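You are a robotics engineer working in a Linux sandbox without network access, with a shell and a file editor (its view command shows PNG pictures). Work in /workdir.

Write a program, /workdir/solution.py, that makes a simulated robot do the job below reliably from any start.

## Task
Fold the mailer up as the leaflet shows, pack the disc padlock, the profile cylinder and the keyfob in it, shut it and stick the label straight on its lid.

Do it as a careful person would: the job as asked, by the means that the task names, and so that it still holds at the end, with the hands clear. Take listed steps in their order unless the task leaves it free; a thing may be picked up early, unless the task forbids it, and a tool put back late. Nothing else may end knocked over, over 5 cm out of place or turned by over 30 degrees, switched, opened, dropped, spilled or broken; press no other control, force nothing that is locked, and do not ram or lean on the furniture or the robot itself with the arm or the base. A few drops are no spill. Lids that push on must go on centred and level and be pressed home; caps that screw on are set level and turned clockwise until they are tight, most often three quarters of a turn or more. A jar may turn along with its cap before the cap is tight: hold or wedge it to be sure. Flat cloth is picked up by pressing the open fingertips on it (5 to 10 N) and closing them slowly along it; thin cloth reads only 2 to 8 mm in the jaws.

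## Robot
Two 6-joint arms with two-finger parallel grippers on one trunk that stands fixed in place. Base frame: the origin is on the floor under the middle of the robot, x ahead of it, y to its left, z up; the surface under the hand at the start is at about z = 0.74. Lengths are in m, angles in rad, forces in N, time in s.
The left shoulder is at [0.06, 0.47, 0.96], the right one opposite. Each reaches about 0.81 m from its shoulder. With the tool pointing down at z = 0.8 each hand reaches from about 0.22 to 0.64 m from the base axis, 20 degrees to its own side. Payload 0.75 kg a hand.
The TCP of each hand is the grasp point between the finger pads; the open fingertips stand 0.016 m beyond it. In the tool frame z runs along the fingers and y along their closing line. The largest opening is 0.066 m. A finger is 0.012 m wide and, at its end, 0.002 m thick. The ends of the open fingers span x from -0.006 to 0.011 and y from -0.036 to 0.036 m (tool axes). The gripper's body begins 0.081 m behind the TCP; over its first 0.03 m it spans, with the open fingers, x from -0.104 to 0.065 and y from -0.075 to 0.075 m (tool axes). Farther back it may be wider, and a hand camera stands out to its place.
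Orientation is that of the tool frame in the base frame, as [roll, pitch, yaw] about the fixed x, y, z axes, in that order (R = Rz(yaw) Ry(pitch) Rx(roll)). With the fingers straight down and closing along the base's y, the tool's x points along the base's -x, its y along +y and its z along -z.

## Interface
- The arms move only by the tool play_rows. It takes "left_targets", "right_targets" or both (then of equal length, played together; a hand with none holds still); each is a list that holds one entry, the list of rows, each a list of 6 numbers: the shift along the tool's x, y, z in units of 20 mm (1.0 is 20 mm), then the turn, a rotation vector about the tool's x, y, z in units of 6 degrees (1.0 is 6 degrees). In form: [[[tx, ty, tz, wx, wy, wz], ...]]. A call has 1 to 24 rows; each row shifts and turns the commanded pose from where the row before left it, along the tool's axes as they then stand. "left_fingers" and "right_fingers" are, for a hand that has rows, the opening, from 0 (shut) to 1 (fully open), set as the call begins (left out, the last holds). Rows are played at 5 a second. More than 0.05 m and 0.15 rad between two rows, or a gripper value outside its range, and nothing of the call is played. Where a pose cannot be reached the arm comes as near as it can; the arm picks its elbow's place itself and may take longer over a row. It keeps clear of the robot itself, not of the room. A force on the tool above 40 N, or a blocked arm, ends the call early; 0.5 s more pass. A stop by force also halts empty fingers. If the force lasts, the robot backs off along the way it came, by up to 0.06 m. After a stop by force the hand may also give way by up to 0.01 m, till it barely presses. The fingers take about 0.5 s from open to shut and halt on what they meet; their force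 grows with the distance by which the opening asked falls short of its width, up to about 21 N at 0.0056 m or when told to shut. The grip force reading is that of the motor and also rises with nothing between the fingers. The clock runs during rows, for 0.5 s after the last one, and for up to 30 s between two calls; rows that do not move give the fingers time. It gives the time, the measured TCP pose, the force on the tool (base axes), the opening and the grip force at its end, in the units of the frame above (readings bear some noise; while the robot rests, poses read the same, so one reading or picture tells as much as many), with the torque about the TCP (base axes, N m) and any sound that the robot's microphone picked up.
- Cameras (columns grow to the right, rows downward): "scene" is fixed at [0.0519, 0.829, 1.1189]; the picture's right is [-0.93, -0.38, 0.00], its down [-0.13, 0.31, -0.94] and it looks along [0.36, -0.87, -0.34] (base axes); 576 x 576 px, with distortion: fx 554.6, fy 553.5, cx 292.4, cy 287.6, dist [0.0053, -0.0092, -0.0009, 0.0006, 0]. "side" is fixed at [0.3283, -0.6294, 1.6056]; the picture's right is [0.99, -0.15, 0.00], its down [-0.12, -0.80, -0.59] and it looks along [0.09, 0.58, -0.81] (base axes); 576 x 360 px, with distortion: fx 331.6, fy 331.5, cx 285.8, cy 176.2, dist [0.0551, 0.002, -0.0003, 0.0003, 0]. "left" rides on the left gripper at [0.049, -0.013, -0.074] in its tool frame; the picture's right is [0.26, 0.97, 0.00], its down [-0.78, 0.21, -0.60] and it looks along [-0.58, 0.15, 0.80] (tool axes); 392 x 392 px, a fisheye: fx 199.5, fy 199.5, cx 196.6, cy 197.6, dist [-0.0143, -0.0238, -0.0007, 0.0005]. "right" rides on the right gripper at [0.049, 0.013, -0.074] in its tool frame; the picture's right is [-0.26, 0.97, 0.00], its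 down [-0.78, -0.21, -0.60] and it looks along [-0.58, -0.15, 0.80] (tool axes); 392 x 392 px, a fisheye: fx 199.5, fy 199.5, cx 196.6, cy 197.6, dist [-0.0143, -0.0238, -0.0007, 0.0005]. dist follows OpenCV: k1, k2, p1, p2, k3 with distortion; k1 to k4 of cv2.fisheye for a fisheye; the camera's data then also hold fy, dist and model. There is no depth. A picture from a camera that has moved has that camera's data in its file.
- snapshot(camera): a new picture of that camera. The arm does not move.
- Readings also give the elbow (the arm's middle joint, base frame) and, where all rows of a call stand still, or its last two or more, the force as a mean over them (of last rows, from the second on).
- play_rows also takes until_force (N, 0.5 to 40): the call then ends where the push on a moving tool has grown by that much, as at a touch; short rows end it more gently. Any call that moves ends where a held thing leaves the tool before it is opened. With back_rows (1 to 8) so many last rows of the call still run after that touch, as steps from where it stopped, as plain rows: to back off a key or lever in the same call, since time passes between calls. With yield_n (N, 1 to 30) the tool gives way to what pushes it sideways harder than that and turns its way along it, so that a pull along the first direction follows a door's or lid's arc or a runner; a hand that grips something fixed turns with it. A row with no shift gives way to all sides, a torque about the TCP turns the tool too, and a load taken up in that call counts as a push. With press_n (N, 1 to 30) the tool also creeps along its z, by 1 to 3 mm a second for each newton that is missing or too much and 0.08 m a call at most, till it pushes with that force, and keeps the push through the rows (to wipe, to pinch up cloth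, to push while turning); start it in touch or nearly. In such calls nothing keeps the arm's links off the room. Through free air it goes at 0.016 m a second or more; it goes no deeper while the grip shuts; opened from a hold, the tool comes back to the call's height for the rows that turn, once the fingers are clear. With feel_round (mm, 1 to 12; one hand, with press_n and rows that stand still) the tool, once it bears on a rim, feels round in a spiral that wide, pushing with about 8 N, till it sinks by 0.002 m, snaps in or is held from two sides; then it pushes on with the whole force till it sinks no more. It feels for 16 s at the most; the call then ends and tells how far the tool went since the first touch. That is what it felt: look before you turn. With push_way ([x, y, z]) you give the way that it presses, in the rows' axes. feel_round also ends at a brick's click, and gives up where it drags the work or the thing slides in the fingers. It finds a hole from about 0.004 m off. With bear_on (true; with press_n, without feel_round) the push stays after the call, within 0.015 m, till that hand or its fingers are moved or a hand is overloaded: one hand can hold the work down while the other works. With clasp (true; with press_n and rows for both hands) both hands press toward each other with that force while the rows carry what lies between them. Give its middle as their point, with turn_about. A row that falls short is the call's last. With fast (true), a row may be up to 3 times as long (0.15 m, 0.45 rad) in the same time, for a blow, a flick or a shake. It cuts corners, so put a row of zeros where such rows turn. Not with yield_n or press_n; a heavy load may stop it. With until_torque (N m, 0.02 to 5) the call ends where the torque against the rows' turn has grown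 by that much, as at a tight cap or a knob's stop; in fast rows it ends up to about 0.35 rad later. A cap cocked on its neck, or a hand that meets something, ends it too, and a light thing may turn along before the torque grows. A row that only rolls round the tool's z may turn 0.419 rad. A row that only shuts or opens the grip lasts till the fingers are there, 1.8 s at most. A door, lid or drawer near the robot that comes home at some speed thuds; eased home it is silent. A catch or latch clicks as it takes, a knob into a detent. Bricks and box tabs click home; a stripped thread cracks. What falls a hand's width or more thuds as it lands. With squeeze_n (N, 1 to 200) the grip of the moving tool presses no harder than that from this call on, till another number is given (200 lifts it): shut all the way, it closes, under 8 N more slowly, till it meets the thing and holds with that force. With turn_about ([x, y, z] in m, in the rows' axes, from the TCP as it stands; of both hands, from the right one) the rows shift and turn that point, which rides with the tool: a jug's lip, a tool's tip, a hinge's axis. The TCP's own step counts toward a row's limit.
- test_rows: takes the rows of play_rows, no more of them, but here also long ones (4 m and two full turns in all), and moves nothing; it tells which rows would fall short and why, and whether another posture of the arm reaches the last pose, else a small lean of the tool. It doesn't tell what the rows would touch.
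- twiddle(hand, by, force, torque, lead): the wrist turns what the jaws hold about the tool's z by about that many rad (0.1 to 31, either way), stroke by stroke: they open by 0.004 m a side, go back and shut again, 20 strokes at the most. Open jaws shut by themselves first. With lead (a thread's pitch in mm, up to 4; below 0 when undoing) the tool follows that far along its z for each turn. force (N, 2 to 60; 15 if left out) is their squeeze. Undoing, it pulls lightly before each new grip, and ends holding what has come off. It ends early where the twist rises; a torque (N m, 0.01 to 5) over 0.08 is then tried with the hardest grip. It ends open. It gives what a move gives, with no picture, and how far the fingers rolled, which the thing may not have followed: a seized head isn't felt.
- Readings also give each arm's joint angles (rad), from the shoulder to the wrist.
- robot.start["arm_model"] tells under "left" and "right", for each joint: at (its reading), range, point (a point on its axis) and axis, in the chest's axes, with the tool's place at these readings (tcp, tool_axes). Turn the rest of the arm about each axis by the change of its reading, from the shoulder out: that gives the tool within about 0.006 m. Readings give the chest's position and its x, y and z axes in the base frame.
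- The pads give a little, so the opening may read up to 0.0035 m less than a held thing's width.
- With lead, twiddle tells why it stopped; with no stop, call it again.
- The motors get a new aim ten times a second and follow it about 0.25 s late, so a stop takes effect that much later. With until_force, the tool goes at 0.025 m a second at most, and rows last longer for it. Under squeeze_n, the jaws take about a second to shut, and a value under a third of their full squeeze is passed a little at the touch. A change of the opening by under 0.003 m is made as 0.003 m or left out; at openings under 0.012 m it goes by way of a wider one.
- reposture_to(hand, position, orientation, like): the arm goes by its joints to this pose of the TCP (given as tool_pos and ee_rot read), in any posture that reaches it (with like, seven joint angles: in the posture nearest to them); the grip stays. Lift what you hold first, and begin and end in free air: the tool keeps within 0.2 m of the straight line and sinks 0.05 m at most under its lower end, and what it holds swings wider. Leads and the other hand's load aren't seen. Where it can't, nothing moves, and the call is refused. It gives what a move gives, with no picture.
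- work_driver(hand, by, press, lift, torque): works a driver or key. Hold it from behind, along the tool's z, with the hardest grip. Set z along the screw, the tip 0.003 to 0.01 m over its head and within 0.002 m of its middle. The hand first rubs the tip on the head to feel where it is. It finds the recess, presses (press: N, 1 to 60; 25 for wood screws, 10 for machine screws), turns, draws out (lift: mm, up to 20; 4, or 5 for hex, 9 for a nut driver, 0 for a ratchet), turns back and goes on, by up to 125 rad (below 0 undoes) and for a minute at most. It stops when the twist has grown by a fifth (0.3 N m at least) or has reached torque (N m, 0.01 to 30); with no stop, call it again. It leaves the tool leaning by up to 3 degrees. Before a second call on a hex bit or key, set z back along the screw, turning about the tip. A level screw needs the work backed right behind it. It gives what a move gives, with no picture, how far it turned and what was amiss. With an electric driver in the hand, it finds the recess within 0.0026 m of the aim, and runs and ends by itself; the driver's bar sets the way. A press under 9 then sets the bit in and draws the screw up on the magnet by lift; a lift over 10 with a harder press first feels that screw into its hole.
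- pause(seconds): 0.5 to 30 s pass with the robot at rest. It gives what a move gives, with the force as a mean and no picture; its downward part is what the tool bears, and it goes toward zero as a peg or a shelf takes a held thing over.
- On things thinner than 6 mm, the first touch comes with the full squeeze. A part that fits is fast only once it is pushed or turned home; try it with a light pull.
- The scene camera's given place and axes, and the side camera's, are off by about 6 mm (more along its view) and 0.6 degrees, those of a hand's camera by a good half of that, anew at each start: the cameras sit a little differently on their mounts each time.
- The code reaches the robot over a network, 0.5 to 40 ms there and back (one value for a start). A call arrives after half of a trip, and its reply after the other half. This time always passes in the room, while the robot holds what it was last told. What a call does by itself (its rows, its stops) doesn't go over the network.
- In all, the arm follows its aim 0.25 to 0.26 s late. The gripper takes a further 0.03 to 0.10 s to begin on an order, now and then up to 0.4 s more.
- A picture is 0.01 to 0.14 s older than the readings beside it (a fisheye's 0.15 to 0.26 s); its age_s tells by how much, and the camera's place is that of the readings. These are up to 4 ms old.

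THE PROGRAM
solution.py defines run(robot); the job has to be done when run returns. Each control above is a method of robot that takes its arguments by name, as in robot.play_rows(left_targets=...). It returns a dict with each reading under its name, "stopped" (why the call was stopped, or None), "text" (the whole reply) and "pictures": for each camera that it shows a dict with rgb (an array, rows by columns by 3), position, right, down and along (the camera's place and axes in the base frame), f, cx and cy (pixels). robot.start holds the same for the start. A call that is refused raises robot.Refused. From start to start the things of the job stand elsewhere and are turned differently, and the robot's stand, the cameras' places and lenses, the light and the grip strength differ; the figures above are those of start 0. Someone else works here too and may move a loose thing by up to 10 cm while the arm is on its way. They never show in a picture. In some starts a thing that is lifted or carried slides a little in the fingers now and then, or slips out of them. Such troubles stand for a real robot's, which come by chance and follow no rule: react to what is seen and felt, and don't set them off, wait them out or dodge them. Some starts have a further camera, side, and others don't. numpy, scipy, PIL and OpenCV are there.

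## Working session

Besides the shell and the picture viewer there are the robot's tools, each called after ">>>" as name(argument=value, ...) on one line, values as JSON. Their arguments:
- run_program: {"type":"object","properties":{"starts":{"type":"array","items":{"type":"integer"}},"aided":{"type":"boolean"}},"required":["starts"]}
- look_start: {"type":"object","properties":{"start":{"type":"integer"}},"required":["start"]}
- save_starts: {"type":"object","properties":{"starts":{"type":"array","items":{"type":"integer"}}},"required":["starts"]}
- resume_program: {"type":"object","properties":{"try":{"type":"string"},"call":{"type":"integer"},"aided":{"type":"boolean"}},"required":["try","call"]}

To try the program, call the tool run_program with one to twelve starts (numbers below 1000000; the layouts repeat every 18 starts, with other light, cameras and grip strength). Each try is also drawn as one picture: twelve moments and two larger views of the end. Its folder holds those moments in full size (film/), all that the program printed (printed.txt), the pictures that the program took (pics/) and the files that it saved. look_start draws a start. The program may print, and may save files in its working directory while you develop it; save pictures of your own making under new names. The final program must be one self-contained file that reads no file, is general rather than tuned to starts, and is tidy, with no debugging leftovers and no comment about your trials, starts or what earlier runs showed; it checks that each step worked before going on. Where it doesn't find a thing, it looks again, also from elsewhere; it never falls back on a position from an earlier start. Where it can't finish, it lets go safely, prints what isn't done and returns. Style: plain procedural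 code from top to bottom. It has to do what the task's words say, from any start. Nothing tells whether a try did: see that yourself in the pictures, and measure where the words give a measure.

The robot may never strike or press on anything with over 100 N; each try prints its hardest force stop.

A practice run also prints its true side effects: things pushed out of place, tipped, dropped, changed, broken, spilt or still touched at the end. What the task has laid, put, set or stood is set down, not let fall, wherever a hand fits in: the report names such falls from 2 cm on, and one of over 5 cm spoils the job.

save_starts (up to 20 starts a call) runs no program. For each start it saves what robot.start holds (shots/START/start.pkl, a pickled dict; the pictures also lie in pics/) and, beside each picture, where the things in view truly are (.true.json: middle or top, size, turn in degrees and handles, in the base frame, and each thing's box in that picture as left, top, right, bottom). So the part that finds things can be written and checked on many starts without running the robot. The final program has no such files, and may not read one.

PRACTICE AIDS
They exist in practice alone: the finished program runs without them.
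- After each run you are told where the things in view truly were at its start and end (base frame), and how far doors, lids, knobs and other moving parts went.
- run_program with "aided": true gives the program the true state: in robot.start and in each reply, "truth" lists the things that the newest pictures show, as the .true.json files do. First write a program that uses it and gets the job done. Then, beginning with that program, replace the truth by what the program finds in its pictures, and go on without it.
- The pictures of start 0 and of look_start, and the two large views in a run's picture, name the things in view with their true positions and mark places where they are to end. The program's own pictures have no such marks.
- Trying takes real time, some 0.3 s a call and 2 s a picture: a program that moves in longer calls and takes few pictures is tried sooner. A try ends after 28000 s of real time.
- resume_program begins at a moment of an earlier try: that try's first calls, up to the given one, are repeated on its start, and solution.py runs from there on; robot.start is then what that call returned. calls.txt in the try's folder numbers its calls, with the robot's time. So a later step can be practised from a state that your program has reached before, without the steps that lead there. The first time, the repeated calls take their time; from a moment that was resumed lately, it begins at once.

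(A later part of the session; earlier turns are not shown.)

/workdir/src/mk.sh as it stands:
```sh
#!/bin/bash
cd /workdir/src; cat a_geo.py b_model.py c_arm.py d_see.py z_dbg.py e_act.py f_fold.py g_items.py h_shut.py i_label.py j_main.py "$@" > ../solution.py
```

```bash
cd /workdir/src; cat i_label.py z_dbg.py fake.py
```

```text
# ---------------------------------------------------------------- the label
# Its frame lies in its middle, x along it away from the end that overhangs the feeder.

LABEL = np.array([0.114, 0.076])
LABEL_GRIP = placed(rot('z', 15) @ np.array([[0, 0, 1], [1, 0, 0], [0, 1, 0]]), np.array([0.01 - LABEL[0] / 2, 0, 0]))
LABEL_PITCH = 32
LABEL_DROOP = (8.5, 4, 1)
FEEDER_TOP = 0.815


def whiteness(image):
    return cv2.GaussianBlur(image.min(2).astype(np.float32), (0, 0), 0.6)


def search_label(picture, centre, half, z):
    """The level pose at that height in which a white patch of the label's size is seen, or None."""
    points = square(half, 0.002) + centre
    image, seen = from_above(picture, points, z)
    white = whiteness(image) * seen
    for level in (0.75, 0.6, 0.87):
        patches = cv2.morphologyEx(np.uint8(white > level * white.max()), cv2.MORPH_CLOSE, np.ones((3, 3), np.uint8))
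        for outline in cv2.findContours(patches, cv2.RETR_EXTERNAL, cv2.CHAIN_APPROX_NONE)[0]:
            middle, sides, degrees = cv2.minAreaRect(np.float32(points[outline[:, 0, 1], outline[:, 0, 0]]))
            if abs(np.sort(sides)[::-1] / LABEL - 1).max() < 0.2:
                return pose([*middle, z], rot('z', (degrees + 90 * (sides[1] > sides[0]) + 90) % 180 - 90))


def label_rim(bends):
    """Points round the label and the outline's direction there, with it hanging by these bends at each quarter of its length."""
    slopes = np.radians(np.cumsum(np.r_[0, bends]))
    spine = np.cumsum(np.r_[[[-2, 0, 0]], np.c_[np.cos(slopes), np.zeros(4), -np.sin(slopes)]], 0) * LABEL[0] / 4
    corners = np.r_[spine + [0, LABEL[1] / 2, 0], spine[::-1] - [0, LABEL[1] / 2, 0]]
    sides = [np.linspace(a, b, int(np.linalg.norm(b - a) / 0.005) + 2) for a, b in zip(corners, np.roll(corners, -1, 0))]
    return np.concatenate([side[1:-1] for side in sides]), np.concatenate([np.diff(side[1:], axis=0) for side in sides]), spine


def fit_label(picture, T, spreads, bends=(0, 0, 0)):
    """Correct the label's pose by its outline, within these spreads of shift and turn; None where too little fits."""
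    rim, directions, _ = label_rim(bends)
    image, mask, camera, shift = whiteness(picture['rgb']), clear_view(picture), camera_of(picture), np.zeros(6)
    for reach in (20, 12, 6, 3, 2):
        now = nudge(T, shift)
        points = apply(now, rim)
        uv, normals, slopes = across(picture, camera, points, directions @ now[:3, :3].T)
        offsets, strength = find_edges(image, mask, uv, normals, reach)
        J, good = np.c_[slopes, np.cross(points - now[:3, 3], slopes)], strength > 20
        step = robust_step(J[good], offsets[good], np.diag(spreads) ** 2, shift, max(0.3, reach / 6))[0]
        shift += step
    fits = good & (abs(offsets - J @ step) < 1.2)
    trace('fit', picture, uv, sample(mask, uv) > 0, fits, good & False, mask, shift) #dbg
    trace('label', shift, fits.mean()) #dbg
    return nudge(T, shift) if fits.mean() > 0.45 else None


def find_label():
    """The label's pose on its feeder, or None."""
    for x, y in ((0.42, -0.32), (0.52, -0.25), (0.46, -0.44)):
        T = pose([x, y, 1.0], DOWN)
        travel('right', T)
        found = search_label(still_picture('right', T), np.array([0.52, -0.35]), 0.25, FEEDER_TOP)
        if found is not None:
            T = found @ pose([-0.045, 0, 0.06], DOWN)
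            travel('right', T)
            found = fit_label(still_picture('right', T), found, [0.02, 0.02, 0.004, 0, 0, 0.1])
        if found is not None:
            return found


def take_label():
    """Pinch the label's overhanging end and peel it off the feeder."""
    stand_by('left')
    L = find_label()
    if L is None:
        return False
    T = placed(L[:3, :3] @ rot('y', LABEL_PITCH) @ LABEL_GRIP[:3, :3], apply(L @ LABEL_GRIP, TIP))
    travel('right', nudge(drawn_back(T, 0.04), UP * 0.02), -1)
    go({'right': drawn_back(T, 0.03)}, {'right': 0.03})
    go({'right': T}, step=0.01)
    go({'right': T}, {'right': 0}, rest=4)
    go({'right': [nudge(T, UP * z - L[:3, 0] * back) for back, z in ((0.005, 0.01), (0.02, 0.04), (0.03, 0.09))]}, step=0.01)
    return True


def line_up_label(goal):
    """Hang the label's free end just over its place; gives the hand's pose in the label's frame, or None where it isn't seen."""
    end, grip = label_rim(LABEL_DROOP)[2][-1], LABEL_GRIP
    hanging = placed(goal[:3, :3] @ rot('y', LABEL_PITCH), apply(goal, [LABEL[0] / 2, 0, 0.014]), end)
    go({'right': [nudge(hanging @ grip, UP * 0.025), hanging @ grip]})
    for x in (45, 60, 30, 45):
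        picture = look('left', x, 25, 150)
        seen = fit_label(picture, where('right') @ inv(grip), [0.008, 0.008, 0.005, 0.04, 0.06, 0.08], LABEL_DROOP)
        if seen is not None:
            grip = inv(seen) @ aim('right')
            go({'right': hanging @ grip}, step=0.004)
            if np.linalg.norm(apply(seen, end) - apply(hanging, end)) < 0.004:
                break
    return None if grip is LABEL_GRIP else grip


def stick_label():
    """Set the free end down first, roll the label out, and press it on from there towards the fingers."""
    for _ in range(3):
        if not take_label():
            return False
        goal = box() @ pose([0.0016, -0.02, 0.069])
        grip = line_up_label(goal)
        if grip is not None:
            break
    else:
        return False
    tell_label('hover') #dbg
    goal, path = box() @ pose([0.0016, -0.02, 0.069]), []
    for bends in np.linspace(LABEL_DROOP, (-20, -12, 0), 12):
        end = label_rim(bends)[2][-1]
        path.append(placed(goal[:3, :3] @ rot('y', LABEL_PITCH), apply(goal, [LABEL[0] / 2, 0, 0]), end) @ grip)
    go({'right': path}, step=0.005, rest=1)
    tell_label('laid') #dbg
    travel('left', placed(facing('left', 0, 0, 0), spot('left', 44, -20, 110)))
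    for x in (44, 16):
        press_lid(x, -20, 8, 0.056)
    go({'right': aim('right')}, {'right': 0.008}, rest=2)
    go({'right': nudge(aim('right'), UP * 0.015 - goal[:3, 0] * 0.022)}, step=0.005)
    go({'right': nudge(aim('right'), [0.02, -0.2, 0.06])})
    for opening in (0.056, 0.018):
        for x in (44, 16, -13, -41):
            press_lid(x, -20, 8, opening)
    picture = look('left', 0, 60, 170)
    seen = fit_label(picture, box() @ pose([0.0016, -0.02, 0.069]), [0.008, 0.008, 0.001, 0.01, 0.02, 0.08])
    tell_label('end') #dbg
    return seen is not None and abs(rotvec((inv(box()) @ seen)[:3, :3])[2]) < np.radians(5)
import pickle
np.set_printoptions(precision=4, suppress=True, linewidth=200)
LOG = []
def state(): return {k: pickle.loads(pickle.dumps(v)) for k, v in S.items() if k not in ('robot', 'now')}
WORST = {}
def cloud(parts):
    t = np.linspace(0, 1, 5)[:, None, None, None]
    return np.concatenate([np.unique((p[:, None] * t + p[None] * (1 - t)).reshape(-1, 3).round(4), axis=0) for p in parts])
def panel_distance(name, frame, points):
    p = apply(inv(frame), points); p = p[abs(p[:, 2]) < 0.03]
    if not len(p): return 0.03
    o = PANELS[name][3]; e = np.roll(o, -1, 0) - o; d = p[:, None, :2] - o
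    t = np.clip((d * e).sum(2) / (e * e).sum(1), 0, 1)
    d = np.where(inside(o, p[:, :2]), 0, np.linalg.norm(d - t[..., None] * e, axis=2).min(1))
    return np.hypot(d, p[:, 2]).min() - 0.0015
def clearances(hand, T, opening=None):
    from scipy.spatial import cKDTree
    if 'palm' not in CACHE: CACHE['palm'] = cloud(PALM)
    def fingers(w):
        k = round(w, 3)
        if k not in CACHE: CACHE[k] = cloud(finger_parts(w))
        return CACHE[k]
    f = fingers(width(hand) if opening is None else opening)
    palm = apply(T, CACHE['palm']); allp = np.r_[palm, apply(T, f)]
    key = ('tree', S['q'][OTHER[hand]].tobytes())
    if key not in CACHE: CACHE[key] = cKDTree(apply(aim(OTHER[hand]), np.r_[CACHE['palm'], fingers(width(OTHER[hand]))]))
    out = {'table': palm[:, 2].min() - TABLE, 'slab': np.maximum(allp[:, 0] - 0.18, allp[:, 2] - 0.833).min(),
           'other': CACHE[key].query(allp[::3], distance_upper_bound=0.05)[0].min() - 0.008,
           'feeder': feeder_distance(allp)}
    tips = np.r_[palm, apply(T, f[f[:, 2] < -0.012])]
    frames = _panel_frames()
    for name in NAMES:
        n = name
        while n and n not in MOVING: n = PANELS[n][0]
        if n or abs(frames[name][2, 2]) > 0.99 and frames[name][2, 3] < TABLE + 0.01: continue
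        out[name] = panel_distance(name, frames[name], tips)
    return out
def feeder_distance(p):
    p = apply(inv(CACHE['feeder']), p)
    a = np.maximum(abs(p - [0.026, 0, -0.04]) - [0.056, 0.052, 0.04], -1); b = np.maximum(abs(p - [0, 0, 0]) - [0.057, 0.038, 0.001], -1)
    d = lambda a: (np.linalg.norm(np.maximum(a, 0), axis=1) + np.minimum(a.max(1), 0)).min()
    return min(d(a), d(b))
CACHE = {}
MOVING = set()
_panel_frames, _expect = panel_frames, expect
def panel_frames(changed={}):
    MOVING.update(changed); return _panel_frames(changed)
def expect(name, degrees, spread):
    MOVING.discard(name); _expect(name, degrees, spread)
def warn(*a):
    key = (a[0], a[1], S['now']['clock'] // 20)
    if key not in CACHE and CACHE.get('n', 0) < 40: print('  ', S['now']['clock'], *a); CACHE['n'] = CACHE.get('n', 0) + 1
    CACHE[key] = 1
def trace(what, *a):
    if what == 'reach':
        hand, T, q, miss = a
        lim = S['arm'][hand]['range']
        at = np.round(apply(inv(box()) @ T, TIP) * 1000)
        if miss > 0.002: warn('UNREACHABLE', hand, at, round(miss, 4), np.round(q, 2))
        elif (np.minimum(q - lim[:, 0], lim[:, 1] - q) < 0.07).any() or abs(q - S['q'][hand]).max() > 0.45: warn('NEAR LIMIT/JUMP', hand, at, np.round(q, 2), np.round(q - S['q'][hand], 2))
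        elif q[2] < 0.3: warn('STRETCHED', hand, at, np.round(q, 2))
        elif abs(q[4]) < 0.15: warn('SINGULAR', hand, at, np.round(q, 2))
        for k, v in (clearances(hand, T) if 'FAKE' in globals() else {}).items():
            if v < WORST.get((hand, k), (9,))[0]: WORST[hand, k] = (v, np.round(apply(inv(box()) @ T, TIP) * 1000))
    elif what == 'repose' and 'FAKE' in globals():
        hand, q = a
        for t in np.linspace(0, 1, 16):
            T = true_pose(hand, S['q'][hand] + t * (q - S['q'][hand]))
            for k, v in clearances(hand, T).items():
                if v < 0.014: warn('REPOSE ' + k, hand, round(v * 1000), np.round(apply(inv(box()) @ T, TIP) * 1000))
    elif what == 'played':
        for (hand, k), (v, at) in WORST.items():
            if v < (0.02 if k == "table" else 0.012 if k == "feeder" else 0.008): warn('CLOSE ' + k, hand, round(v * 1000), at)
        WORST.clear()
        r = S['now']
        extra = [l for l in r['text'].split('\n') if l and not l.startswith(('clock', 'left_', 'right_', 'chest', 'left joints', 'right joints', 'stops so far', 'stopped in'))]
        extra = [l for l in extra if 'click' not in l]
        if extra or r['stopped']: (print if 'FAKE' in globals() or 'LOUD' in globals() else note)('   !', r['clock'], r['stopped'], extra)
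        LOG.append(('move', {k: v for k, v in r.items() if k not in ('pictures', 'truth')}, {h: S['q'][h].copy() for h in HANDS}))
    elif what == 'picture':
        LOG.append(('picture', a[0], state(), S['now']['clock']))
    elif what == 'fit':
        picture, uv, seen, fits, on_card, mask, wobble = a
        im = cv2.resize(picture['rgb'][:, :, ::-1], None, fx=2, fy=2)
        im[cv2.resize(mask, None, fx=2, fy=2) == 0] //= 2
        for u, f, c in zip(uv[seen], fits[seen], on_card[seen]): cv2.circle(im, (int(u[0] * 2 + 1), int(u[1] * 2 + 1)), 1, ((255, 200, 0) if c else (0, 255, 0)) if f else ((255, 0, 255) if c else (0, 0, 255)), -1)
        S['nfit'] = S.get('nfit', 0) + 1
        cv2.imwrite('fit%03d.jpg' % S['nfit'], im); S['wobble'] = wobble
    elif what == 'share':
        note('share', a[0], round(float(a[1]), 2), 'fit%03d' % S.get('nfit', 0), np.round(S['x'][PLACE], 3), brief(a[2]), '%d/%d' % (sum(a[3]), len(a[3])))
        if a[1] < 0.65 and not a[2]: print('  poor', S['now']['clock'], a[0], round(float(a[1]), 2), 'fit%03d' % S.get('nfit', 0))
    elif what == 'folds':
        k = int(np.argmax(a[1])); note('folds', a[0][k], a[1][k])
        if a[1][k] > 15: print('  other folds', S['now']['clock'], a[0][k], a[1][k])
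    elif what == 'survey': note('survey', {k: np.round(v, 3) for k, v in a[0].items()})
    elif what == 'pick': note('pick', a[0], round(float(a[1]), 2), np.round(a[2], 3), np.round(S['items'][a[0]], 3), a[3])
    elif what == 'packed': note('packed', a[0], round(float(a[1]), 2), np.round(apply(inv(box()), [*S['items'][a[0]][:2], TABLE]) * 1000))
    elif what == 'label': note('label', np.round(a[0][:3] * 1000, 1), np.round(np.degrees(a[0][3:]), 1), round(float(a[1]), 2))
NOTES = []
def note(*a):
    NOTES.append('%5d ' % S['now']['clock'] + ' '.join(map(str, a)))
    if 'FAKE' not in globals(): open('notes.txt', 'w').write('\n'.join(NOTES) + '\n')
    if 'LOUD' in globals(): print(NOTES[-1])
def check(name, fits=[0]):
    note('est', name, '%d/%d' % (sum(fits), len(fits)), brief({n: angle(n) for n in NAMES})); tell('   ', ('scene', 'left', 'right'))
def tell_label(tag):
    if 'truth' not in S['robot'].start or 'FAKE' in globals(): return
    t = {x['name']: x for cam in ('scene', 'left') for x in S['robot'].snapshot(camera=cam).get('truth', [])}
    if 'label' in t and 'mailer' in t:
        B, x = pose(t['mailer']['centre'], rot('z', t['mailer']['yaw'] + 90)), t['label']
        note(tag, 'label', (apply(inv(B), x['centre']) * 1000).round(), x['yaw'] - t['mailer']['yaw'], x['foot_top_z'])
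def summary():
    note('end'); print('time', S['now']['clock'], 'retries', [m for m in RETRY])
RETRY = []
def restore():
    if 'CK' not in globals():
        S['robot'] = Counted(S['robot']); return 0
    resume(S['robot']); return int(FIRST)
def dump(): pickle.dump(LOG, open('log.pkl', 'wb'))
def short(n): return n[7:].replace('front wall', 'front').replace('back wall', 'back').replace('tuck flap', 'tuck').replace('lid wing', 'wing')
def brief(A): return ' '.join('%s=%d' % (n if ' ' not in n else ''.join(w[0] for w in n.split()).upper(), round(A[n])) for n in NAMES if n in A and abs(A[n]) > 1.5)
def tell(tag='', cams=('scene', 'left', 'right')):
    t = {}
    if 'truth' not in S['robot'].start: return
    for cam in cams:
        r = S['robot'].snapshot(camera=cam); t.update({x['name']: x for x in r.get('truth', [])})
    m = t.get('mailer', {}); S['truth'] = t
    A = {short(n): v['now'] for n, v in t.items() if 'moves' in v and short(n) in FOLD}
    if 'centre' in m:
        B = pose(m['centre'], rot('z', m['yaw'] + 90))
        for wall, sg in (('back', 1), ('front', -1)):
            for n, v in t.items():
                if wall not in A and n.endswith(wall + ' ear'):
                    c = apply(inv(B), v['centre']) * 1000; e = np.radians(v['now'])
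                    A[wall] = np.degrees(np.arctan2(c[2], sg * c[0] - 61.5) - np.arctan2(29.2 * np.sin(e), 34.5))
    LOG.append(('truth', A, m, S['now']['clock']))
    off = '' if not m else '(%d %d %d tilt %d)' % (*np.round((np.array(m['centre'][:2]) - S['x'][PLACE][:2]) * 1000), round(m['yaw'] + 90 - np.degrees(S['x'][PLACE][2])), m['tilt'])
    note('TRUE', tag, off, brief(A))
    return A
def true_place(things):
    t = {x['name']: x for x in things}; c = np.array(t['mailer']['centre'])
    return c[0], c[1], np.radians(t['mailer']['yaw'] + 90)
def show(hand, tag=''):
    D = gap(aim(hand), where(hand)); r = S['now']
    note(tag, hand[0], '%d: %.0f %.0f %.1f err %.1f %.1f %.1f F %d %d %d w %.1f' % (r['clock'], *apply(inv(box()) @ where(hand), TIP) * 1000, *D[:3] * 1000, *r[hand + '_ft_force'], width(hand) * 1000))




class Counted:
    def __init__(self, robot, n=0): self.robot, self.n, self.start, self.Refused = robot, n, robot.start, robot.Refused
    def __getattr__(self, name):
        def call(**a):
            r = getattr(self.robot, name)(**a); self.n += 1; return r
        return call
def mark(tag):
    note('== step', tag, STEPS[int(tag)][0] if tag.isdigit() else '')
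    if 'FAKE' in globals(): return print('== step', tag)
    pickle.dump((S['robot'].n, state()), open('ck_%s.pkl' % tag, 'wb')); dump()
def resume(robot):
    MOVING.clear()
    import base64
    n, s = pickle.loads(base64.b64decode(CK)); S.update(s); S.setdefault('clicks', 0); S['robot'] = Counted(robot, 0); S['now'] = dict(robot.start); S['robot'].n = n
    if 'FAKE' in globals(): robot.out(); S['now'] = robot.out()


"""Offline dry run: perfect arms, no vision.  usage: fake.py START"""
import sys, pickle, numpy as np
from scipy.spatial.transform import Rotation
sys.path.insert(0,'/workdir/dev'); import util
G={}; exec(compile(open('/workdir/solution.py').read(),'solution.py','exec'),G); S=G['S']
k=int(sys.argv[1]); start=pickle.load(open(f'/workdir/shots/{k}/start.pkl','rb')); th=util.truth(k); start['truth']=list(th.values())
class R:
    class Refused(Exception): pass
    def __init__(s): s.start=start; s.now=dict(start); s.now['clock']=0; s.calls=0; s.sq=200
    def out(s):
        s.calls+=1
        for h in G['HANDS']:
            q=S['q'][h]; T=G['forward'](h,q)[0]
            s.now[h+'_tool_pos']=T[:3,3]; s.now[h+'_ee_rot']=Rotation.from_matrix(T[:3,:3]).as_euler('xyz'); s.now[h+'_joint angles']=np.insert(q,2,0)
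        s.now.update(stopped=None,text='click click' if s.sq==18 else ''); return dict(s.now)
    def play_rows(s,**a):
        s.sq=a.get('squeeze_n',s.sq)
        for h in G['HANDS']:
            if h+'_fingers' in a: s.now[h+'_gripper_width']=max(0.002,a[h+'_fingers']*0.066)
            tip=G['apply'](G['inv'](G['box']())@G['aim'](h),G['TIP'])*1000
            if a.get(h+'_fingers')==0 and abs(abs(tip[1])-100)<5 and tip[2]<30 and abs(tip[0]+28)<5: s.now[h+'_gripper_width']=0.009
            for n,(w,_,_) in G['ITEMS'].items():
                if h=='left' and a.get('left_fingers')==0 and n in S.get('items',{}) and S['items'][n] and np.linalg.norm(G['apply'](G['aim'](h),G['TIP'])-[*S['items'][n][:2],0.745])<0.015: s.now['left_gripper_width']=w
        s.now['clock']=round(s.now['clock']+0.5+0.2*len(a.get('left_targets',a.get('right_targets'))[0]),1); return s.out()
    def reposture_to(s,hand,position,orientation,like):
        T=G['pose'](position,Rotation.from_euler('xyz',orientation).as_matrix())
        S['q'][hand]=G['inverse'](hand,T,np.delete(like,2))[0]; return s.out()
    def pause(s,seconds): s.now['clock']+=seconds; return s.out()
    def snapshot(s,camera): return dict(s.now,truth=start["truth"])
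G['FAKE']=True
G['picture_of']=lambda hand:{'hand':hand,'fits':dict.fromkeys(G['NAMES'],np.ones(9))}
G['fit_mount']=lambda *a:None
G['fit_mailer']=lambda *a,**k:1.0
G['search_mailer']=lambda *a:S['x'].__setitem__(G['PLACE'],G['true_place'](start['truth']))
G['search_folds']=G['dump']=G['tell']=G['show']=G['check']=lambda *a,**k:None
L=G['CACHE']['feeder']=G['pose'](th['label']['centre'],G['rot']('z',th['label']['yaw']+90))
G['search_label']=lambda *a:L
G['fit_label']=lambda p,T,*a:T
def find(n,p,centre,half):
    if half<0.1: return (1,*centre,0)
    return (1,*(S['items'].get(n) or (*th[n]['centre'][:2],np.radians(th[n]['yaw']+90*(n[0]=='d')))))
G['find_item']=find
if sys.argv[2:]: G['LAST']=int(sys.argv[2])
r=R(); G['run'](r); print('calls',r.calls,'time',r.now['clock'])
```

```bash
cd /workdir/src; ./mk.sh; time (seq 0 17 | xargs -P2 -I{} sh -c 'python3 fake.py {} > /tmp/dry{}.txt 2>&1'); grep "UNREACH\|LIMIT\|Stopped\|Error\|STRETCH\|SINGULAR" /tmp/dry*.txt | head -40; tail -qn1 /tmp/dry*.txt
```

```text
/tmp/dry15.txt:   450.8 NEAR LIMIT/JUMP right [ -38. -196.   64.] [0.86 0.37 2.08 0.8  0.22 0.25] [ 0.04 -0.02 -0.03 -0.47 -0.02  0.5 ]
calls 897 time 763.0
calls 880 time 746.0
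calls 879 time 745.7
calls 911 time 764.7
calls 913 time 763.5
calls 897 time 763.0
calls 881 time 743.7
calls 897 time 763.0
calls 897 time 761.6
calls 883 time 746.3
calls 897 time 761.2
calls 900 time 765.9
calls 863 time 730.0
calls 881 time 748.3
calls 897 time 764.4
calls 897 time 762.6
calls 895 time 761.2
calls 895 time 759.2
real	3m39.538s
user	7m9.545s
sys	0m0.983s
```

>>> run_program(starts=[0,5,7,8,9,10], aided=true)

```text
start 0: the program ran to its end; ended at 1468 s after 1139 calls; force stops 0; side effects: none; picture: runs/084_start0/film.png
truly, at the start (base frame, m): mailer middle [0.303, -0.057, 0.741], turned -99.0 degrees; disc padlock middle [0.339, 0.295, 0.749], turned 136.0 degrees; mailer inside top [0.307, -0.058, 0.743], turned -99.0 degrees; profile cylinder middle [0.463, 0.396, 0.748], turned 71.0 degrees; keyfob middle [0.546, 0.231, 0.748], turned -11.0 degrees; label middle [0.437, -0.392, 0.815], turned -122.0 degrees; mailer right outer wall middle [0.282, -0.193, 0.741], turned to 0.0 degrees (shut 90.0, open 0.0); mailer right back ear middle [0.376, -0.197, 0.741], turned to 0.0 degrees (shut 90.0, open 0.0); mailer back wall middle [0.397, -0.072, 0.741], turned to -0.0 degrees (shut 90.0, open 0.0); mailer right wall top middle [0.277, -0.229, 0.741], turned to 0.0 degrees (shut 90.0, open 0.0); mailer left inner wall middle [0.335, 0.151, 0.741], turned to 0.0 degrees (shut 90.0, open 0.0); mailer right front ear middle [0.191, -0.169, 0.741], turned to -0.0 degrees (shut 90.0, open 0.0); mailer front wall middle [0.209, -0.043, 0.741], turned to 0.0 degrees (shut 90.0, open 0.0); mailer right inner wall middle [0.271, -0.265, 0.741], turned to 0.0 degrees (shut 90.0, open 0.0); mailer left wall top middle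 [0.33, 0.115, 0.741], turned to 0.0 degrees (shut 90.0, open 0.0); mailer right lid wing middle [0.472, -0.201, 0.741], turned to 0.0 degrees (shut 90.0, open 0.0)
truly, at the end (base frame, m): mailer middle [0.394, 0.096, 0.741], turned -85.0 degrees; mailer inside top [0.398, 0.096, 0.743], turned -85.0 degrees; profile cylinder middle [0.4, 0.039, 0.751], turned -174.0 degrees; keyfob middle [0.39, 0.154, 0.751], turned -177.0 degrees; label middle [0.396, 0.075, 0.808], turned -85.0 degrees; mailer left wall top middle [0.384, 0.195, 0.808], turned to 92.7 degrees (shut 90.0, open 0.0); mailer lid middle [0.394, 0.096, 0.806], turned to 91.5 degrees (shut 90.0, open 0.0); mailer left lid wing middle [0.386, 0.184, 0.781], turned to 97.6 degrees (shut 90.0, open 0.0); mailer left inner wall middle [0.384, 0.192, 0.775], turned to 86.7 degrees (shut 90.0, open 0.0); mailer left outer wall middle [0.384, 0.199, 0.775], turned to 89.6 degrees (shut 90.0, open 0.0); mailer left front ear middle [0.35, 0.192, 0.774], turned to 89.5 degrees (shut 90.0, open 0.0); mailer left back ear middle [0.417, 0.199, 0.773], turned to 89.6 degrees (shut 90.0, open 0.0); mailer right wall top middle [0.403, -0.004, 0.808], turned to 93.7 degrees (shut 90.0, open 0.0); mailer back wall middle [0.454, 0.102, 0.775], turned to 90.7 degrees (shut 90.0, open 0.0); mailer front wall middle [0.332, 0.09, 0.775], turned to 89.4 degrees (shut 90.0, open 0.0); mailer tuck flap middle [0.335, 0.09, 0.774], turned to 88.1 degrees (shut 90.0, open 0.0)
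truly, parts that move: mailer right outer wall turns from 90 (shut) to 0 (open) degrees: 0 at the start, -1.3 to 90.4 on the way, 89.6 at the end; mailer right back ear turns from 90 (shut) to 0 (open) degrees: 0 at the start, -13.9 to 163.6 on the way, 89.6 at the end; mailer back wall turns from 90 (shut) to 0 (open) degrees: -0 at the start, -0 to 91.1 on the way, 90.7 at the end; mailer right wall top turns from 90 (shut) to 0 (open) degrees: 0 at the start, -0.1 to 99.2 on the way, 93.7 at the end; mailer left inner wall turns from 90 (shut) to 0 (open) degrees: 0 at the start, 0 to 110.8 on the way, 86.7 at the end; mailer right front ear turns from 90 (shut) to 0 (open) degrees: -0 at the start, -17.2 to 164.5 on the way, 89.5 at the end; mailer front wall turns from 90 (shut) to 0 (open) degrees: 0 at the start, 0 to 91.8 on the way, 89.4 at the end; mailer right inner wall turns from 90 (shut) to 0 (open) degrees: 0 at the start, 0 to 110.7 on the way, 85.7 at the end
time 1468.2 retries ['right outer wall']

start 5: the program ran to its end; ended at 1375 s after 1049 calls; force stops 0; side effects: none; picture: runs/084_start5/film.png
truly, at the start (base frame, m): mailer middle [0.329, 0.079, 0.741], turned -78.0 degrees; disc padlock middle [0.541, 0.305, 0.749], turned 28.0 degrees; mailer inside top [0.333, 0.08, 0.743], turned -78.0 degrees; profile cylinder middle [0.515, 0.435, 0.748], turned -169.0 degrees; keyfob middle [0.647, 0.292, 0.748], turned 92.0 degrees; label middle [0.461, -0.342, 0.815], turned -91.0 degrees; mailer right front ear middle [0.264, -0.065, 0.741], turned to -0.0 degrees (shut 90.0, open 0.0); mailer right outer wall middle [0.358, -0.055, 0.741], turned to 0.0 degrees (shut 90.0, open 0.0); mailer right wall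 top middle [0.366, -0.091, 0.741], turned to 0.0 degrees (shut 90.0, open 0.0); mailer front wall middle [0.236, 0.059, 0.741], turned to 0.0 degrees (shut 90.0, open 0.0); mailer right inner wall middle [0.373, -0.126, 0.741], turned to 0.0 degrees (shut 90.0, open 0.0); mailer right back ear middle [0.447, -0.026, 0.741], turned to 0.0 degrees (shut 90.0, open 0.0); mailer left back ear middle [0.394, 0.224, 0.741], turned to 0.0 degrees (shut 90.0, open 0.0); mailer left lid wing middle [0.489, 0.233, 0.741], turned to 0.0 degrees (shut 90.0, open 0.0); mailer left wall top middle [0.292, 0.249, 0.741], turned to 0.0 degrees (shut 90.0, open 0.0); mailer left inner wall middle [0.285, 0.285, 0.741], turned to 0.0 degrees (shut 90.0, open 0.0)
truly, at the end (base frame, m): mailer middle [0.384, 0.087, 0.741], turned -87.0 degrees; disc padlock middle [0.384, 0.085, 0.752], turned -87.0 degrees; mailer inside top [0.388, 0.087, 0.743], turned -87.0 degrees; profile cylinder middle [0.386, 0.029, 0.751], turned 3.0 degrees; keyfob middle [0.382, 0.143, 0.751], turned 1.0 degrees; label middle [0.383, 0.067, 0.808], turned -87.0 degrees; mailer left wall top middle [0.379, 0.187, 0.809], turned to 90.4 degrees (shut 90.0, open 0.0); mailer lid middle [0.385, 0.087, 0.806], turned to 91.5 degrees (shut 90.0, open 0.0); mailer left lid wing middle [0.381, 0.176, 0.781], turned to 96.8 degrees (shut 90.0, open 0.0); mailer left inner wall middle [0.379, 0.183, 0.775], turned to 89.0 degrees (shut 90.0, open 0.0); mailer left outer wall middle [0.379, 0.19, 0.775], turned to 89.6 degrees (shut 90.0, open 0.0); mailer left front ear middle [0.345, 0.185, 0.774], turned to 89.5 degrees (shut 90.0, open 0.0); mailer left back ear middle [0.412, 0.189, 0.773], turned to 89.6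 degrees (shut 90.0, open 0.0); mailer right wall top middle [0.389, -0.013, 0.808], turned to 91.2 degrees (shut 90.0, open 0.0); mailer back wall middle [0.445, 0.09, 0.775], turned to 90.7 degrees (shut 90.0, open 0.0); mailer front wall middle [0.322, 0.084, 0.775], turned to 89.4 degrees (shut 90.0, open 0.0)
truly, parts that move: mailer right front ear turns from 90 (shut) to 0 (open) degrees: -0 at the start, -18.2 to 166.1 on the way, 89.5 at the end; mailer right outer wall turns from 90 (shut) to 0 (open) degrees: 0 at the start, -4.2 to 90.4 on the way, 89.6 at the end; mailer right wall top turns from 90 (shut) to 0 (open) degrees: 0 at the start, -0.3 to 98.3 on the way, 91.2 at the end; mailer front wall turns from 90 (shut) to 0 (open) degrees: 0 at the start, 0 to 92.2 on the way, 89.4 at the end; mailer right inner wall turns from 90 (shut) to 0 (open) degrees: 0 at the start, 0 to 110.3 on the way, 88.1 at the end; mailer right back ear turns from 90 (shut) to 0 (open) degrees: 0 at the start, -17.5 to 160.4 on the way, 89.6 at the end; mailer left back ear turns from 90 (shut) to 0 (open) degrees: 0 at the start, -17.5 to 162.5 on the way, 89.6 at the end; mailer left lid wing turns from 90 (shut) to 0 (open) degrees: 0 at the start, -26.2 to 162.5 on the way, 96.8 at the end
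time 1374.7 retries []

start 7: the program ran to its end; ended at 1431 s after 1078 calls; force stops 0; side effects: none; picture: runs/084_start7/film.png
truly, at the start (base frame, m): mailer middle [0.292, -0.007, 0.741], turned -54.0 degrees; disc padlock middle [0.281, 0.342, 0.749], turned 102.0 degrees; mailer inside top [0.296, -0.005, 0.743], turned -54.0 degrees; profile cylinder middle [0.417, 0.289, 0.748], turned 34.0 degrees; keyfob middle [0.591, 0.244, 0.748], turned 98.0 degrees; label middle [0.43, -0.369, 0.815], turned -93.0 degrees; mailer left lid wing middle [0.376, 0.199, 0.741], turned to 0.0 degrees (shut 90.0, open 0.0); mailer left back ear middle [0.293, 0.151, 0.741], turned to 0.0 degrees (shut 90.0, open 0.0); mailer front wall middle [0.216, -0.063, 0.741], turned to 0.0 degrees (shut 90.0, open 0.0); mailer lid middle [0.444, 0.104, 0.741], turned to -0.0 degrees (shut 90.0, open 0.0); mailer right front ear middle [0.292, -0.166, 0.741], turned to -0.0 degrees (shut 90.0, open 0.0); mailer tuck flap middle [0.517, 0.157, 0.741], turned to -0.0 degrees (shut 90.0, open 0.0); mailer right outer wall middle [0.373, -0.118, 0.741], turned to 0.0 degrees (shut 90.0, open 0.0); mailer right wall top middle [0.395, -0.148, 0.741], turned to 0.0 degrees (shut 90.0, open 0.0); mailer left wall top middle [0.19, 0.133, 0.741], turned to 0.0 degrees (shut 90.0, open 0.0); mailer left inner wall middle [0.168, 0.162, 0.741], turned to 0.0 degrees (shut 90.0, open 0.0)
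truly, at the end (base frame, m): mailer middle [0.396, 0.093, 0.741], turned -85.0 degrees; disc padlock middle [0.396, 0.093, 0.752], turned -81.0 degrees; mailer inside top [0.4, 0.094, 0.743], turned -85.0 degrees; profile cylinder middle [0.399, 0.037, 0.751], turned -175.0 degrees; keyfob middle [0.392, 0.151, 0.751], turned 2.0 degrees; label middle [0.399, 0.075, 0.808], turned -86.0 degrees; mailer left wall top middle [0.387, 0.193, 0.809], turned to 90.1 degrees (shut 90.0, open 0.0); mailer lid middle [0.397, 0.094, 0.806], turned to 91.5 degrees (shut 90.0, open 0.0); mailer left lid wing middle [0.389, 0.183, 0.781], turned to 95.2 degrees (shut 90.0, open 0.0); mailer left inner wall middle [0.388, 0.19, 0.776], turned to 89.3 degrees (shut 90.0, open 0.0); mailer left outer wall middle [0.387, 0.197, 0.775], turned to 89.6 degrees (shut 90.0, open 0.0); mailer left front ear middle [0.353, 0.19, 0.774], turned to 89.5 degrees (shut 90.0, open 0.0); mailer left back ear middle [0.421, 0.196, 0.773], turned to 89.6 degrees (shut 90.0, open 0.0); mailer right wall top middle [0.404, -0.006, 0.808], turned to 92.5 degrees (shut 90.0, open 0.0); mailer back wall middle [0.457, 0.099, 0.775], turned to 90.7 degrees (shut 90.0, open 0.0); mailer front wall middle [0.334, 0.088, 0.775], turned to 89.4 degrees (shut 90.0, open 0.0)
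truly, parts that move: mailer left lid wing turns from 90 (shut) to 0 (open) degrees: 0 at the start, -26.2 to 161.4 on the way, 95.2 at the end; mailer left back ear turns from 90 (shut) to 0 (open) degrees: 0 at the start, -6.3 to 160.2 on the way, 89.6 at the end; mailer front wall turns from 90 (shut) to 0 (open) degrees: 0 at the start, 0 to 92.2 on the way, 89.4 at the end; mailer lid turns from 90 (shut) to 0 (open) degrees: -0 at the start, -2.3 to 91.5 on the way, 91.5 at the end; mailer right front ear turns from 90 (shut) to 0 (open) degrees: -0 at the start, -8.3 to 170.5 on the way, 89.5 at the end; mailer tuck flap turns from 90 (shut) to 0 (open) degrees: -0 at the start, -0.1 to 116.5 on the way, 88.1 at the end; mailer right outer wall turns from 90 (shut) to 0 (open) degrees: 0 at the start, -1.6 to 90.4 on the way, 89.6 at the end; mailer right wall top turns from 90 (shut) to 0 (open) degrees: 0 at the start, -0.1 to 98.5 on the way, 92.5 at the end
time 1431.0 retries []

start 8: the program ran to its end; ended at 1408 s after 1066 calls; force stops 0; side effects: none; picture: runs/084_start8/film.png
truly, at the start (base frame, m): mailer middle [0.304, -0.038, 0.741], turned -94.0 degrees; disc padlock middle [0.332, 0.377, 0.749], turned 69.0 degrees; mailer inside top [0.308, -0.039, 0.743], turned -94.0 degrees; profile cylinder middle [0.631, 0.297, 0.748], turned -52.0 degrees; keyfob middle [0.565, 0.172, 0.748], turned 8.0 degrees; label middle [0.455, -0.367, 0.815], turned -82.0 degrees; mailer left inner wall middle [0.318, 0.171, 0.741], turned to 0.0 degrees (shut 90.0, open 0.0); mailer left back ear middle [0.406, 0.083, 0.741], turned to 0.0 degrees (shut 90.0, open 0.0); mailer left wall top middle [0.315, 0.135, 0.741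], turned to 0.0 degrees (shut 90.0, open 0.0); mailer left outer wall middle [0.313, 0.098, 0.741], turned to 0.0 degrees (shut 90.0, open 0.0); mailer left lid wing middle [0.5, 0.066, 0.741], turned to 0.0 degrees (shut 90.0, open 0.0); mailer right outer wall middle [0.295, -0.175, 0.741], turned to 0.0 degrees (shut 90.0, open 0.0); mailer right back ear middle [0.389, -0.172, 0.741], turned to 0.0 degrees (shut 90.0, open 0.0); mailer back wall middle [0.399, -0.044, 0.741], turned to -0.0 degrees (shut 90.0, open 0.0); mailer right wall top middle [0.293, -0.212, 0.741], turned to 0.0 degrees (shut 90.0, open 0.0); mailer right front ear middle [0.202, -0.159, 0.741], turned to -0.0 degrees (shut 90.0, open 0.0)
truly, at the end (base frame, m): mailer middle [0.406, 0.086, 0.741], turned -87.0 degrees; disc padlock middle [0.407, 0.084, 0.752], turned -87.0 degrees; mailer inside top [0.41, 0.086, 0.743], turned -87.0 degrees; profile cylinder middle [0.41, 0.028, 0.751], turned -176.0 degrees; keyfob middle [0.401, 0.143, 0.751], turned -178.0 degrees; label middle [0.41, 0.064, 0.808], turned -87.0 degrees; mailer left wall top middle [0.401, 0.186, 0.809], turned to 90.1 degrees (shut 90.0, open 0.0); mailer lid middle [0.407, 0.086, 0.806], turned to 91.3 degrees (shut 90.0, open 0.0); mailer left lid wing middle [0.402, 0.175, 0.781], turned to 96.2 degrees (shut 90.0, open 0.0); mailer left inner wall middle [0.401, 0.182, 0.776], turned to 89.3 degrees (shut 90.0, open 0.0); mailer left outer wall middle [0.401, 0.189, 0.775], turned to 89.6 degrees (shut 90.0, open 0.0); mailer left front ear middle [0.367, 0.184, 0.774], turned to 89.5 degrees (shut 90.0, open 0.0); mailer left back ear middle [0.434, 0.187, 0.773], turned to 89.6 degrees (shut 90.0, open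 0.0); mailer right wall top middle [0.412, -0.014, 0.808], turned to 93.7 degrees (shut 90.0, open 0.0); mailer back wall middle [0.467, 0.089, 0.775], turned to 90.9 degrees (shut 90.0, open 0.0); mailer front wall middle [0.345, 0.082, 0.775], turned to 89.4 degrees (shut 90.0, open 0.0)
truly, parts that move: mailer left inner wall turns from 90 (shut) to 0 (open) degrees: 0 at the start, 0 to 111.3 on the way, 89.3 at the end; mailer left back ear turns from 90 (shut) to 0 (open) degrees: 0 at the start, -16.2 to 162.5 on the way, 89.6 at the end; mailer left wall top turns from 90 (shut) to 0 (open) degrees: 0 at the start, -0.1 to 94.6 on the way, 90.1 at the end; mailer left outer wall turns from 90 (shut) to 0 (open) degrees: 0 at the start, -0.1 to 90.6 on the way, 89.6 at the end; mailer left lid wing turns from 90 (shut) to 0 (open) degrees: 0 at the start, -26.8 to 162.4 on the way, 96.2 at the end; mailer right outer wall turns from 90 (shut) to 0 (open) degrees: 0 at the start, -6.6 to 90.4 on the way, 89.6 at the end; mailer right back ear turns from 90 (shut) to 0 (open) degrees: 0 at the start, -16.2 to 163.4 on the way, 89.5 at the end; mailer back wall turns from 90 (shut) to 0 (open) degrees: -0 at the start, -0 to 91.1 on the way, 90.9 at the end
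time 1408.3 retries []

start 9: the program ran to its end; ended at 1435 s after 1068 calls; force stops 0; side effects: none; picture: runs/084_start9/film.png
truly, at the start (base frame, m): mailer middle [0.303, 0.05, 0.741], turned -79.0 degrees; disc padlock middle [0.36, 0.399, 0.749], turned 43.0 degrees; mailer inside top [0.307, 0.05, 0.743], turned -79.0 degrees; profile cylinder middle [0.461, 0.341, 0.748], turned 2.0 degrees; keyfob middle [0.56, 0.304, 0.748], turned -168.0 degrees; label middle [0.467, -0.316, 0.815], turned -57.0 degrees; mailer left lid wing middle [0.467, 0.2, 0.741], turned to 0.0 degrees (shut 90.0, open 0.0); mailer left back ear middle [0.371, 0.193, 0.741], turned to 0.0 degrees (shut 90.0, open 0.0); mailer right outer wall middle [0.329, -0.085, 0.741], turned to 0.0 degrees (shut 90.0, open 0.0); mailer right front ear middle [0.235, -0.093, 0.741], turned to -0.0 degrees (shut 90.0, open 0.0); mailer left inner wall middle [0.264, 0.256, 0.741], turned to 0.0 degrees (shut 90.0, open 0.0); mailer right wall top middle [0.336, -0.121, 0.741], turned to 0.0 degrees (shut 90.0, open 0.0); mailer left wall top middle [0.27, 0.22, 0.741], turned to 0.0 degrees (shut 90.0, open 0.0); mailer front wall middle [0.21, 0.032, 0.741], turned to 0.0 degrees (shut 90.0, open 0.0); mailer right inner wall middle [0.343, -0.157, 0.741], turned to 0.0 degrees (shut 90.0, open 0.0); mailer left outer wall middle [0.277, 0.184, 0.741], turned to 0.0 degrees (shut 90.0, open 0.0)
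truly, at the end (base frame, m): mailer middle [0.385, 0.078, 0.741], turned -85.0 degrees; disc padlock middle [0.384, 0.079, 0.752], turned -85.0 degrees; mailer inside top [0.389, 0.079, 0.743], turned -85.0 degrees; profile cylinder middle [0.388, 0.022, 0.751], turned -175.0 degrees; keyfob middle [0.382, 0.14, 0.751], turned -2.0 degrees; label middle [0.387, 0.061, 0.808], turned -86.0 degrees; mailer left wall top middle [0.377, 0.178, 0.808], turned to 93.7 degrees (shut 90.0, open 0.0); mailer lid middle [0.386, 0.078, 0.806], turned to 91.5 degrees (shut 90.0, open 0.0); mailer left lid wing middle [0.379, 0.167, 0.781], turned to 96.0 degrees (shut 90.0, open 0.0); mailer left inner wall middle [0.377, 0.174, 0.775], turned to 85.7 degrees (shut 90.0, open 0.0); mailer left outer wall middle [0.377, 0.181, 0.775], turned to 89.6 degrees (shut 90.0, open 0.0); mailer left front ear middle [0.343, 0.175, 0.774], turned to 89.5 degrees (shut 90.0, open 0.0); mailer left back ear middle [0.41, 0.181, 0.773], turned to 89.6 degrees (shut 90.0, open 0.0); mailer right wall top middle [0.393, -0.022, 0.808], turned to 93.7 degrees (shut 90.0, open 0.0); mailer back wall middle [0.446, 0.083, 0.775], turned to 90.7 degrees (shut 90.0, open 0.0); mailer front wall middle [0.323, 0.073, 0.775], turned to 89.4 degrees (shut 90.0, open 0.0)
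truly, parts that move: mailer left lid wing turns from 90 (shut) to 0 (open) degrees: 0 at the start, -26.4 to 162.2 on the way, 96 at the end; mailer left back ear turns from 90 (shut) to 0 (open) degrees: 0 at the start, -17.5 to 161.5 on the way, 89.6 at the end; mailer right outer wall turns from 90 (shut) to 0 (open) degrees: 0 at the start, -3 to 90.4 on the way, 89.6 at the end; mailer right front ear turns from 90 (shut) to 0 (open) degrees: -0 at the start, -16.7 to 155.7 on the way, 89.5 at the end; mailer left inner wall turns from 90 (shut) to 0 (open) degrees: 0 at the start, 0 to 111.1 on the way, 85.7 at the end; mailer right wall top turns from 90 (shut) to 0 (open) degrees: 0 at the start, -0.1 to 99.1 on the way, 93.7 at the end; mailer left wall top turns from 90 (shut) to 0 (open) degrees: 0 at the start, -0.2 to 98.1 on the way, 93.7 at the end; mailer front wall turns from 90 (shut) to 0 (open) degrees: 0 at the start, 0 to 92.2 on the way, 89.4 at the end
time 1434.8 retries []

start 10: the program ran to its end; ended at 1371 s after 1047 calls; force stops 0; side effects: none; picture: runs/084_start10/film.png
truly, at the start (base frame, m): mailer middle [0.297, 0.062, 0.741], turned -124.0 degrees; disc padlock middle [0.463, 0.391, 0.749], turned -151.0 degrees; mailer inside top [0.301, 0.06, 0.743], turned -124.0 degrees; profile cylinder middle [0.631, 0.399, 0.748], turned 115.0 degrees; keyfob middle [0.503, 0.298, 0.748], turned -157.0 degrees; label middle [0.473, -0.328, 0.815], turned -83.0 degrees; mailer right back ear middle [0.303, -0.096, 0.741], turned to 0.0 degrees (shut 90.0, open 0.0); mailer right outer wall middle [0.22, -0.052, 0.741], turned to 0.0 degrees (shut 90.0, open 0.0); mailer right wall top middle [0.2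, -0.082, 0.741], turned to 0.0 degrees (shut 90.0, open 0.0); mailer back wall middle [0.376, 0.008, 0.741], turned to -0.0 degrees (shut 90.0, open 0.0); mailer right inner wall middle [0.179, -0.112, 0.741], turned to 0.0 degrees (shut 90.0, open 0.0); mailer right lid wing middle [0.388, -0.141, 0.741], turned to 0.0 degrees (shut 90.0, open 0.0); mailer right front ear middle [0.148, 0.009, 0.741], turned to -0.0 degrees (shut 90.0, open 0.0); mailer lid middle [0.453, -0.044, 0.741], turned to -0.0 degrees (shut 90.0, open 0.0); mailer front wall middle [0.219, 0.115, 0.741], turned to 0.0 degrees (shut 90.0, open 0.0); mailer left back ear middle [0.446, 0.115, 0.741], turned to 0.0 degrees (shut 90.0, open 0.0)
truly, at the end (base frame, m): mailer middle [0.39, 0.09, 0.741], turned -86.0 degrees; disc padlock middle [0.391, 0.088, 0.752], turned 96.0 degrees; mailer inside top [0.394, 0.09, 0.743], turned -86.0 degrees; profile cylinder middle [0.395, 0.032, 0.751], turned 5.0 degrees; keyfob middle [0.386, 0.147, 0.751], turned 2.0 degrees; label middle [0.391, 0.068, 0.808], turned -86.0 degrees; mailer left wall top middle [0.383, 0.19, 0.808], turned to 90.7 degrees (shut 90.0, open 0.0); mailer lid middle [0.391, 0.09, 0.806], turned to 91.5 degrees (shut 90.0, open 0.0); mailer left lid wing middle [0.384, 0.179, 0.781], turned to 96.2 degrees (shut 90.0, open 0.0); mailer left inner wall middle [0.383, 0.186, 0.775], turned to 88.7 degrees (shut 90.0, open 0.0); mailer left outer wall middle [0.382, 0.193, 0.775], turned to 89.6 degrees (shut 90.0, open 0.0); mailer left back ear middle [0.416, 0.192, 0.773], turned to 89.6 degrees (shut 90.0, open 0.0); mailer left front ear middle [0.348, 0.187, 0.774], turned to 89.5 degrees (shut 90.0, open 0.0);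 mailer right wall top middle [0.397, -0.01, 0.808], turned to 92.3 degrees (shut 90.0, open 0.0); mailer back wall middle [0.451, 0.094, 0.775], turned to 90.7 degrees (shut 90.0, open 0.0); mailer front wall middle [0.328, 0.085, 0.775], turned to 89.4 degrees (shut 90.0, open 0.0)
truly, parts that move: mailer right back ear turns from 90 (shut) to 0 (open) degrees: 0 at the start, -14.1 to 162.5 on the way, 89.6 at the end; mailer right outer wall turns from 90 (shut) to 0 (open) degrees: 0 at the start, -6.7 to 90.4 on the way, 89.6 at the end; mailer right wall top turns from 90 (shut) to 0 (open) degrees: 0 at the start, -0.2 to 98.5 on the way, 92.3 at the end; mailer back wall turns from 90 (shut) to 0 (open) degrees: -0 at the start, -0 to 91.1 on the way, 90.7 at the end; mailer right inner wall turns from 90 (shut) to 0 (open) degrees: 0 at the start, 0 to 108.6 on the way, 87.1 at the end; mailer right lid wing turns from 90 (shut) to 0 (open) degrees: 0 at the start, 0 to 163.1 on the way, 97.1 at the end; mailer right front ear turns from 90 (shut) to 0 (open) degrees: -0 at the start, -16.7 to 163.8 on the way, 89.5 at the end; mailer lid turns from 90 (shut) to 0 (open) degrees: -0 at the start, -1.9 to 91.5 on the way, 91.5 at the end
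time 1370.8 retries []
```

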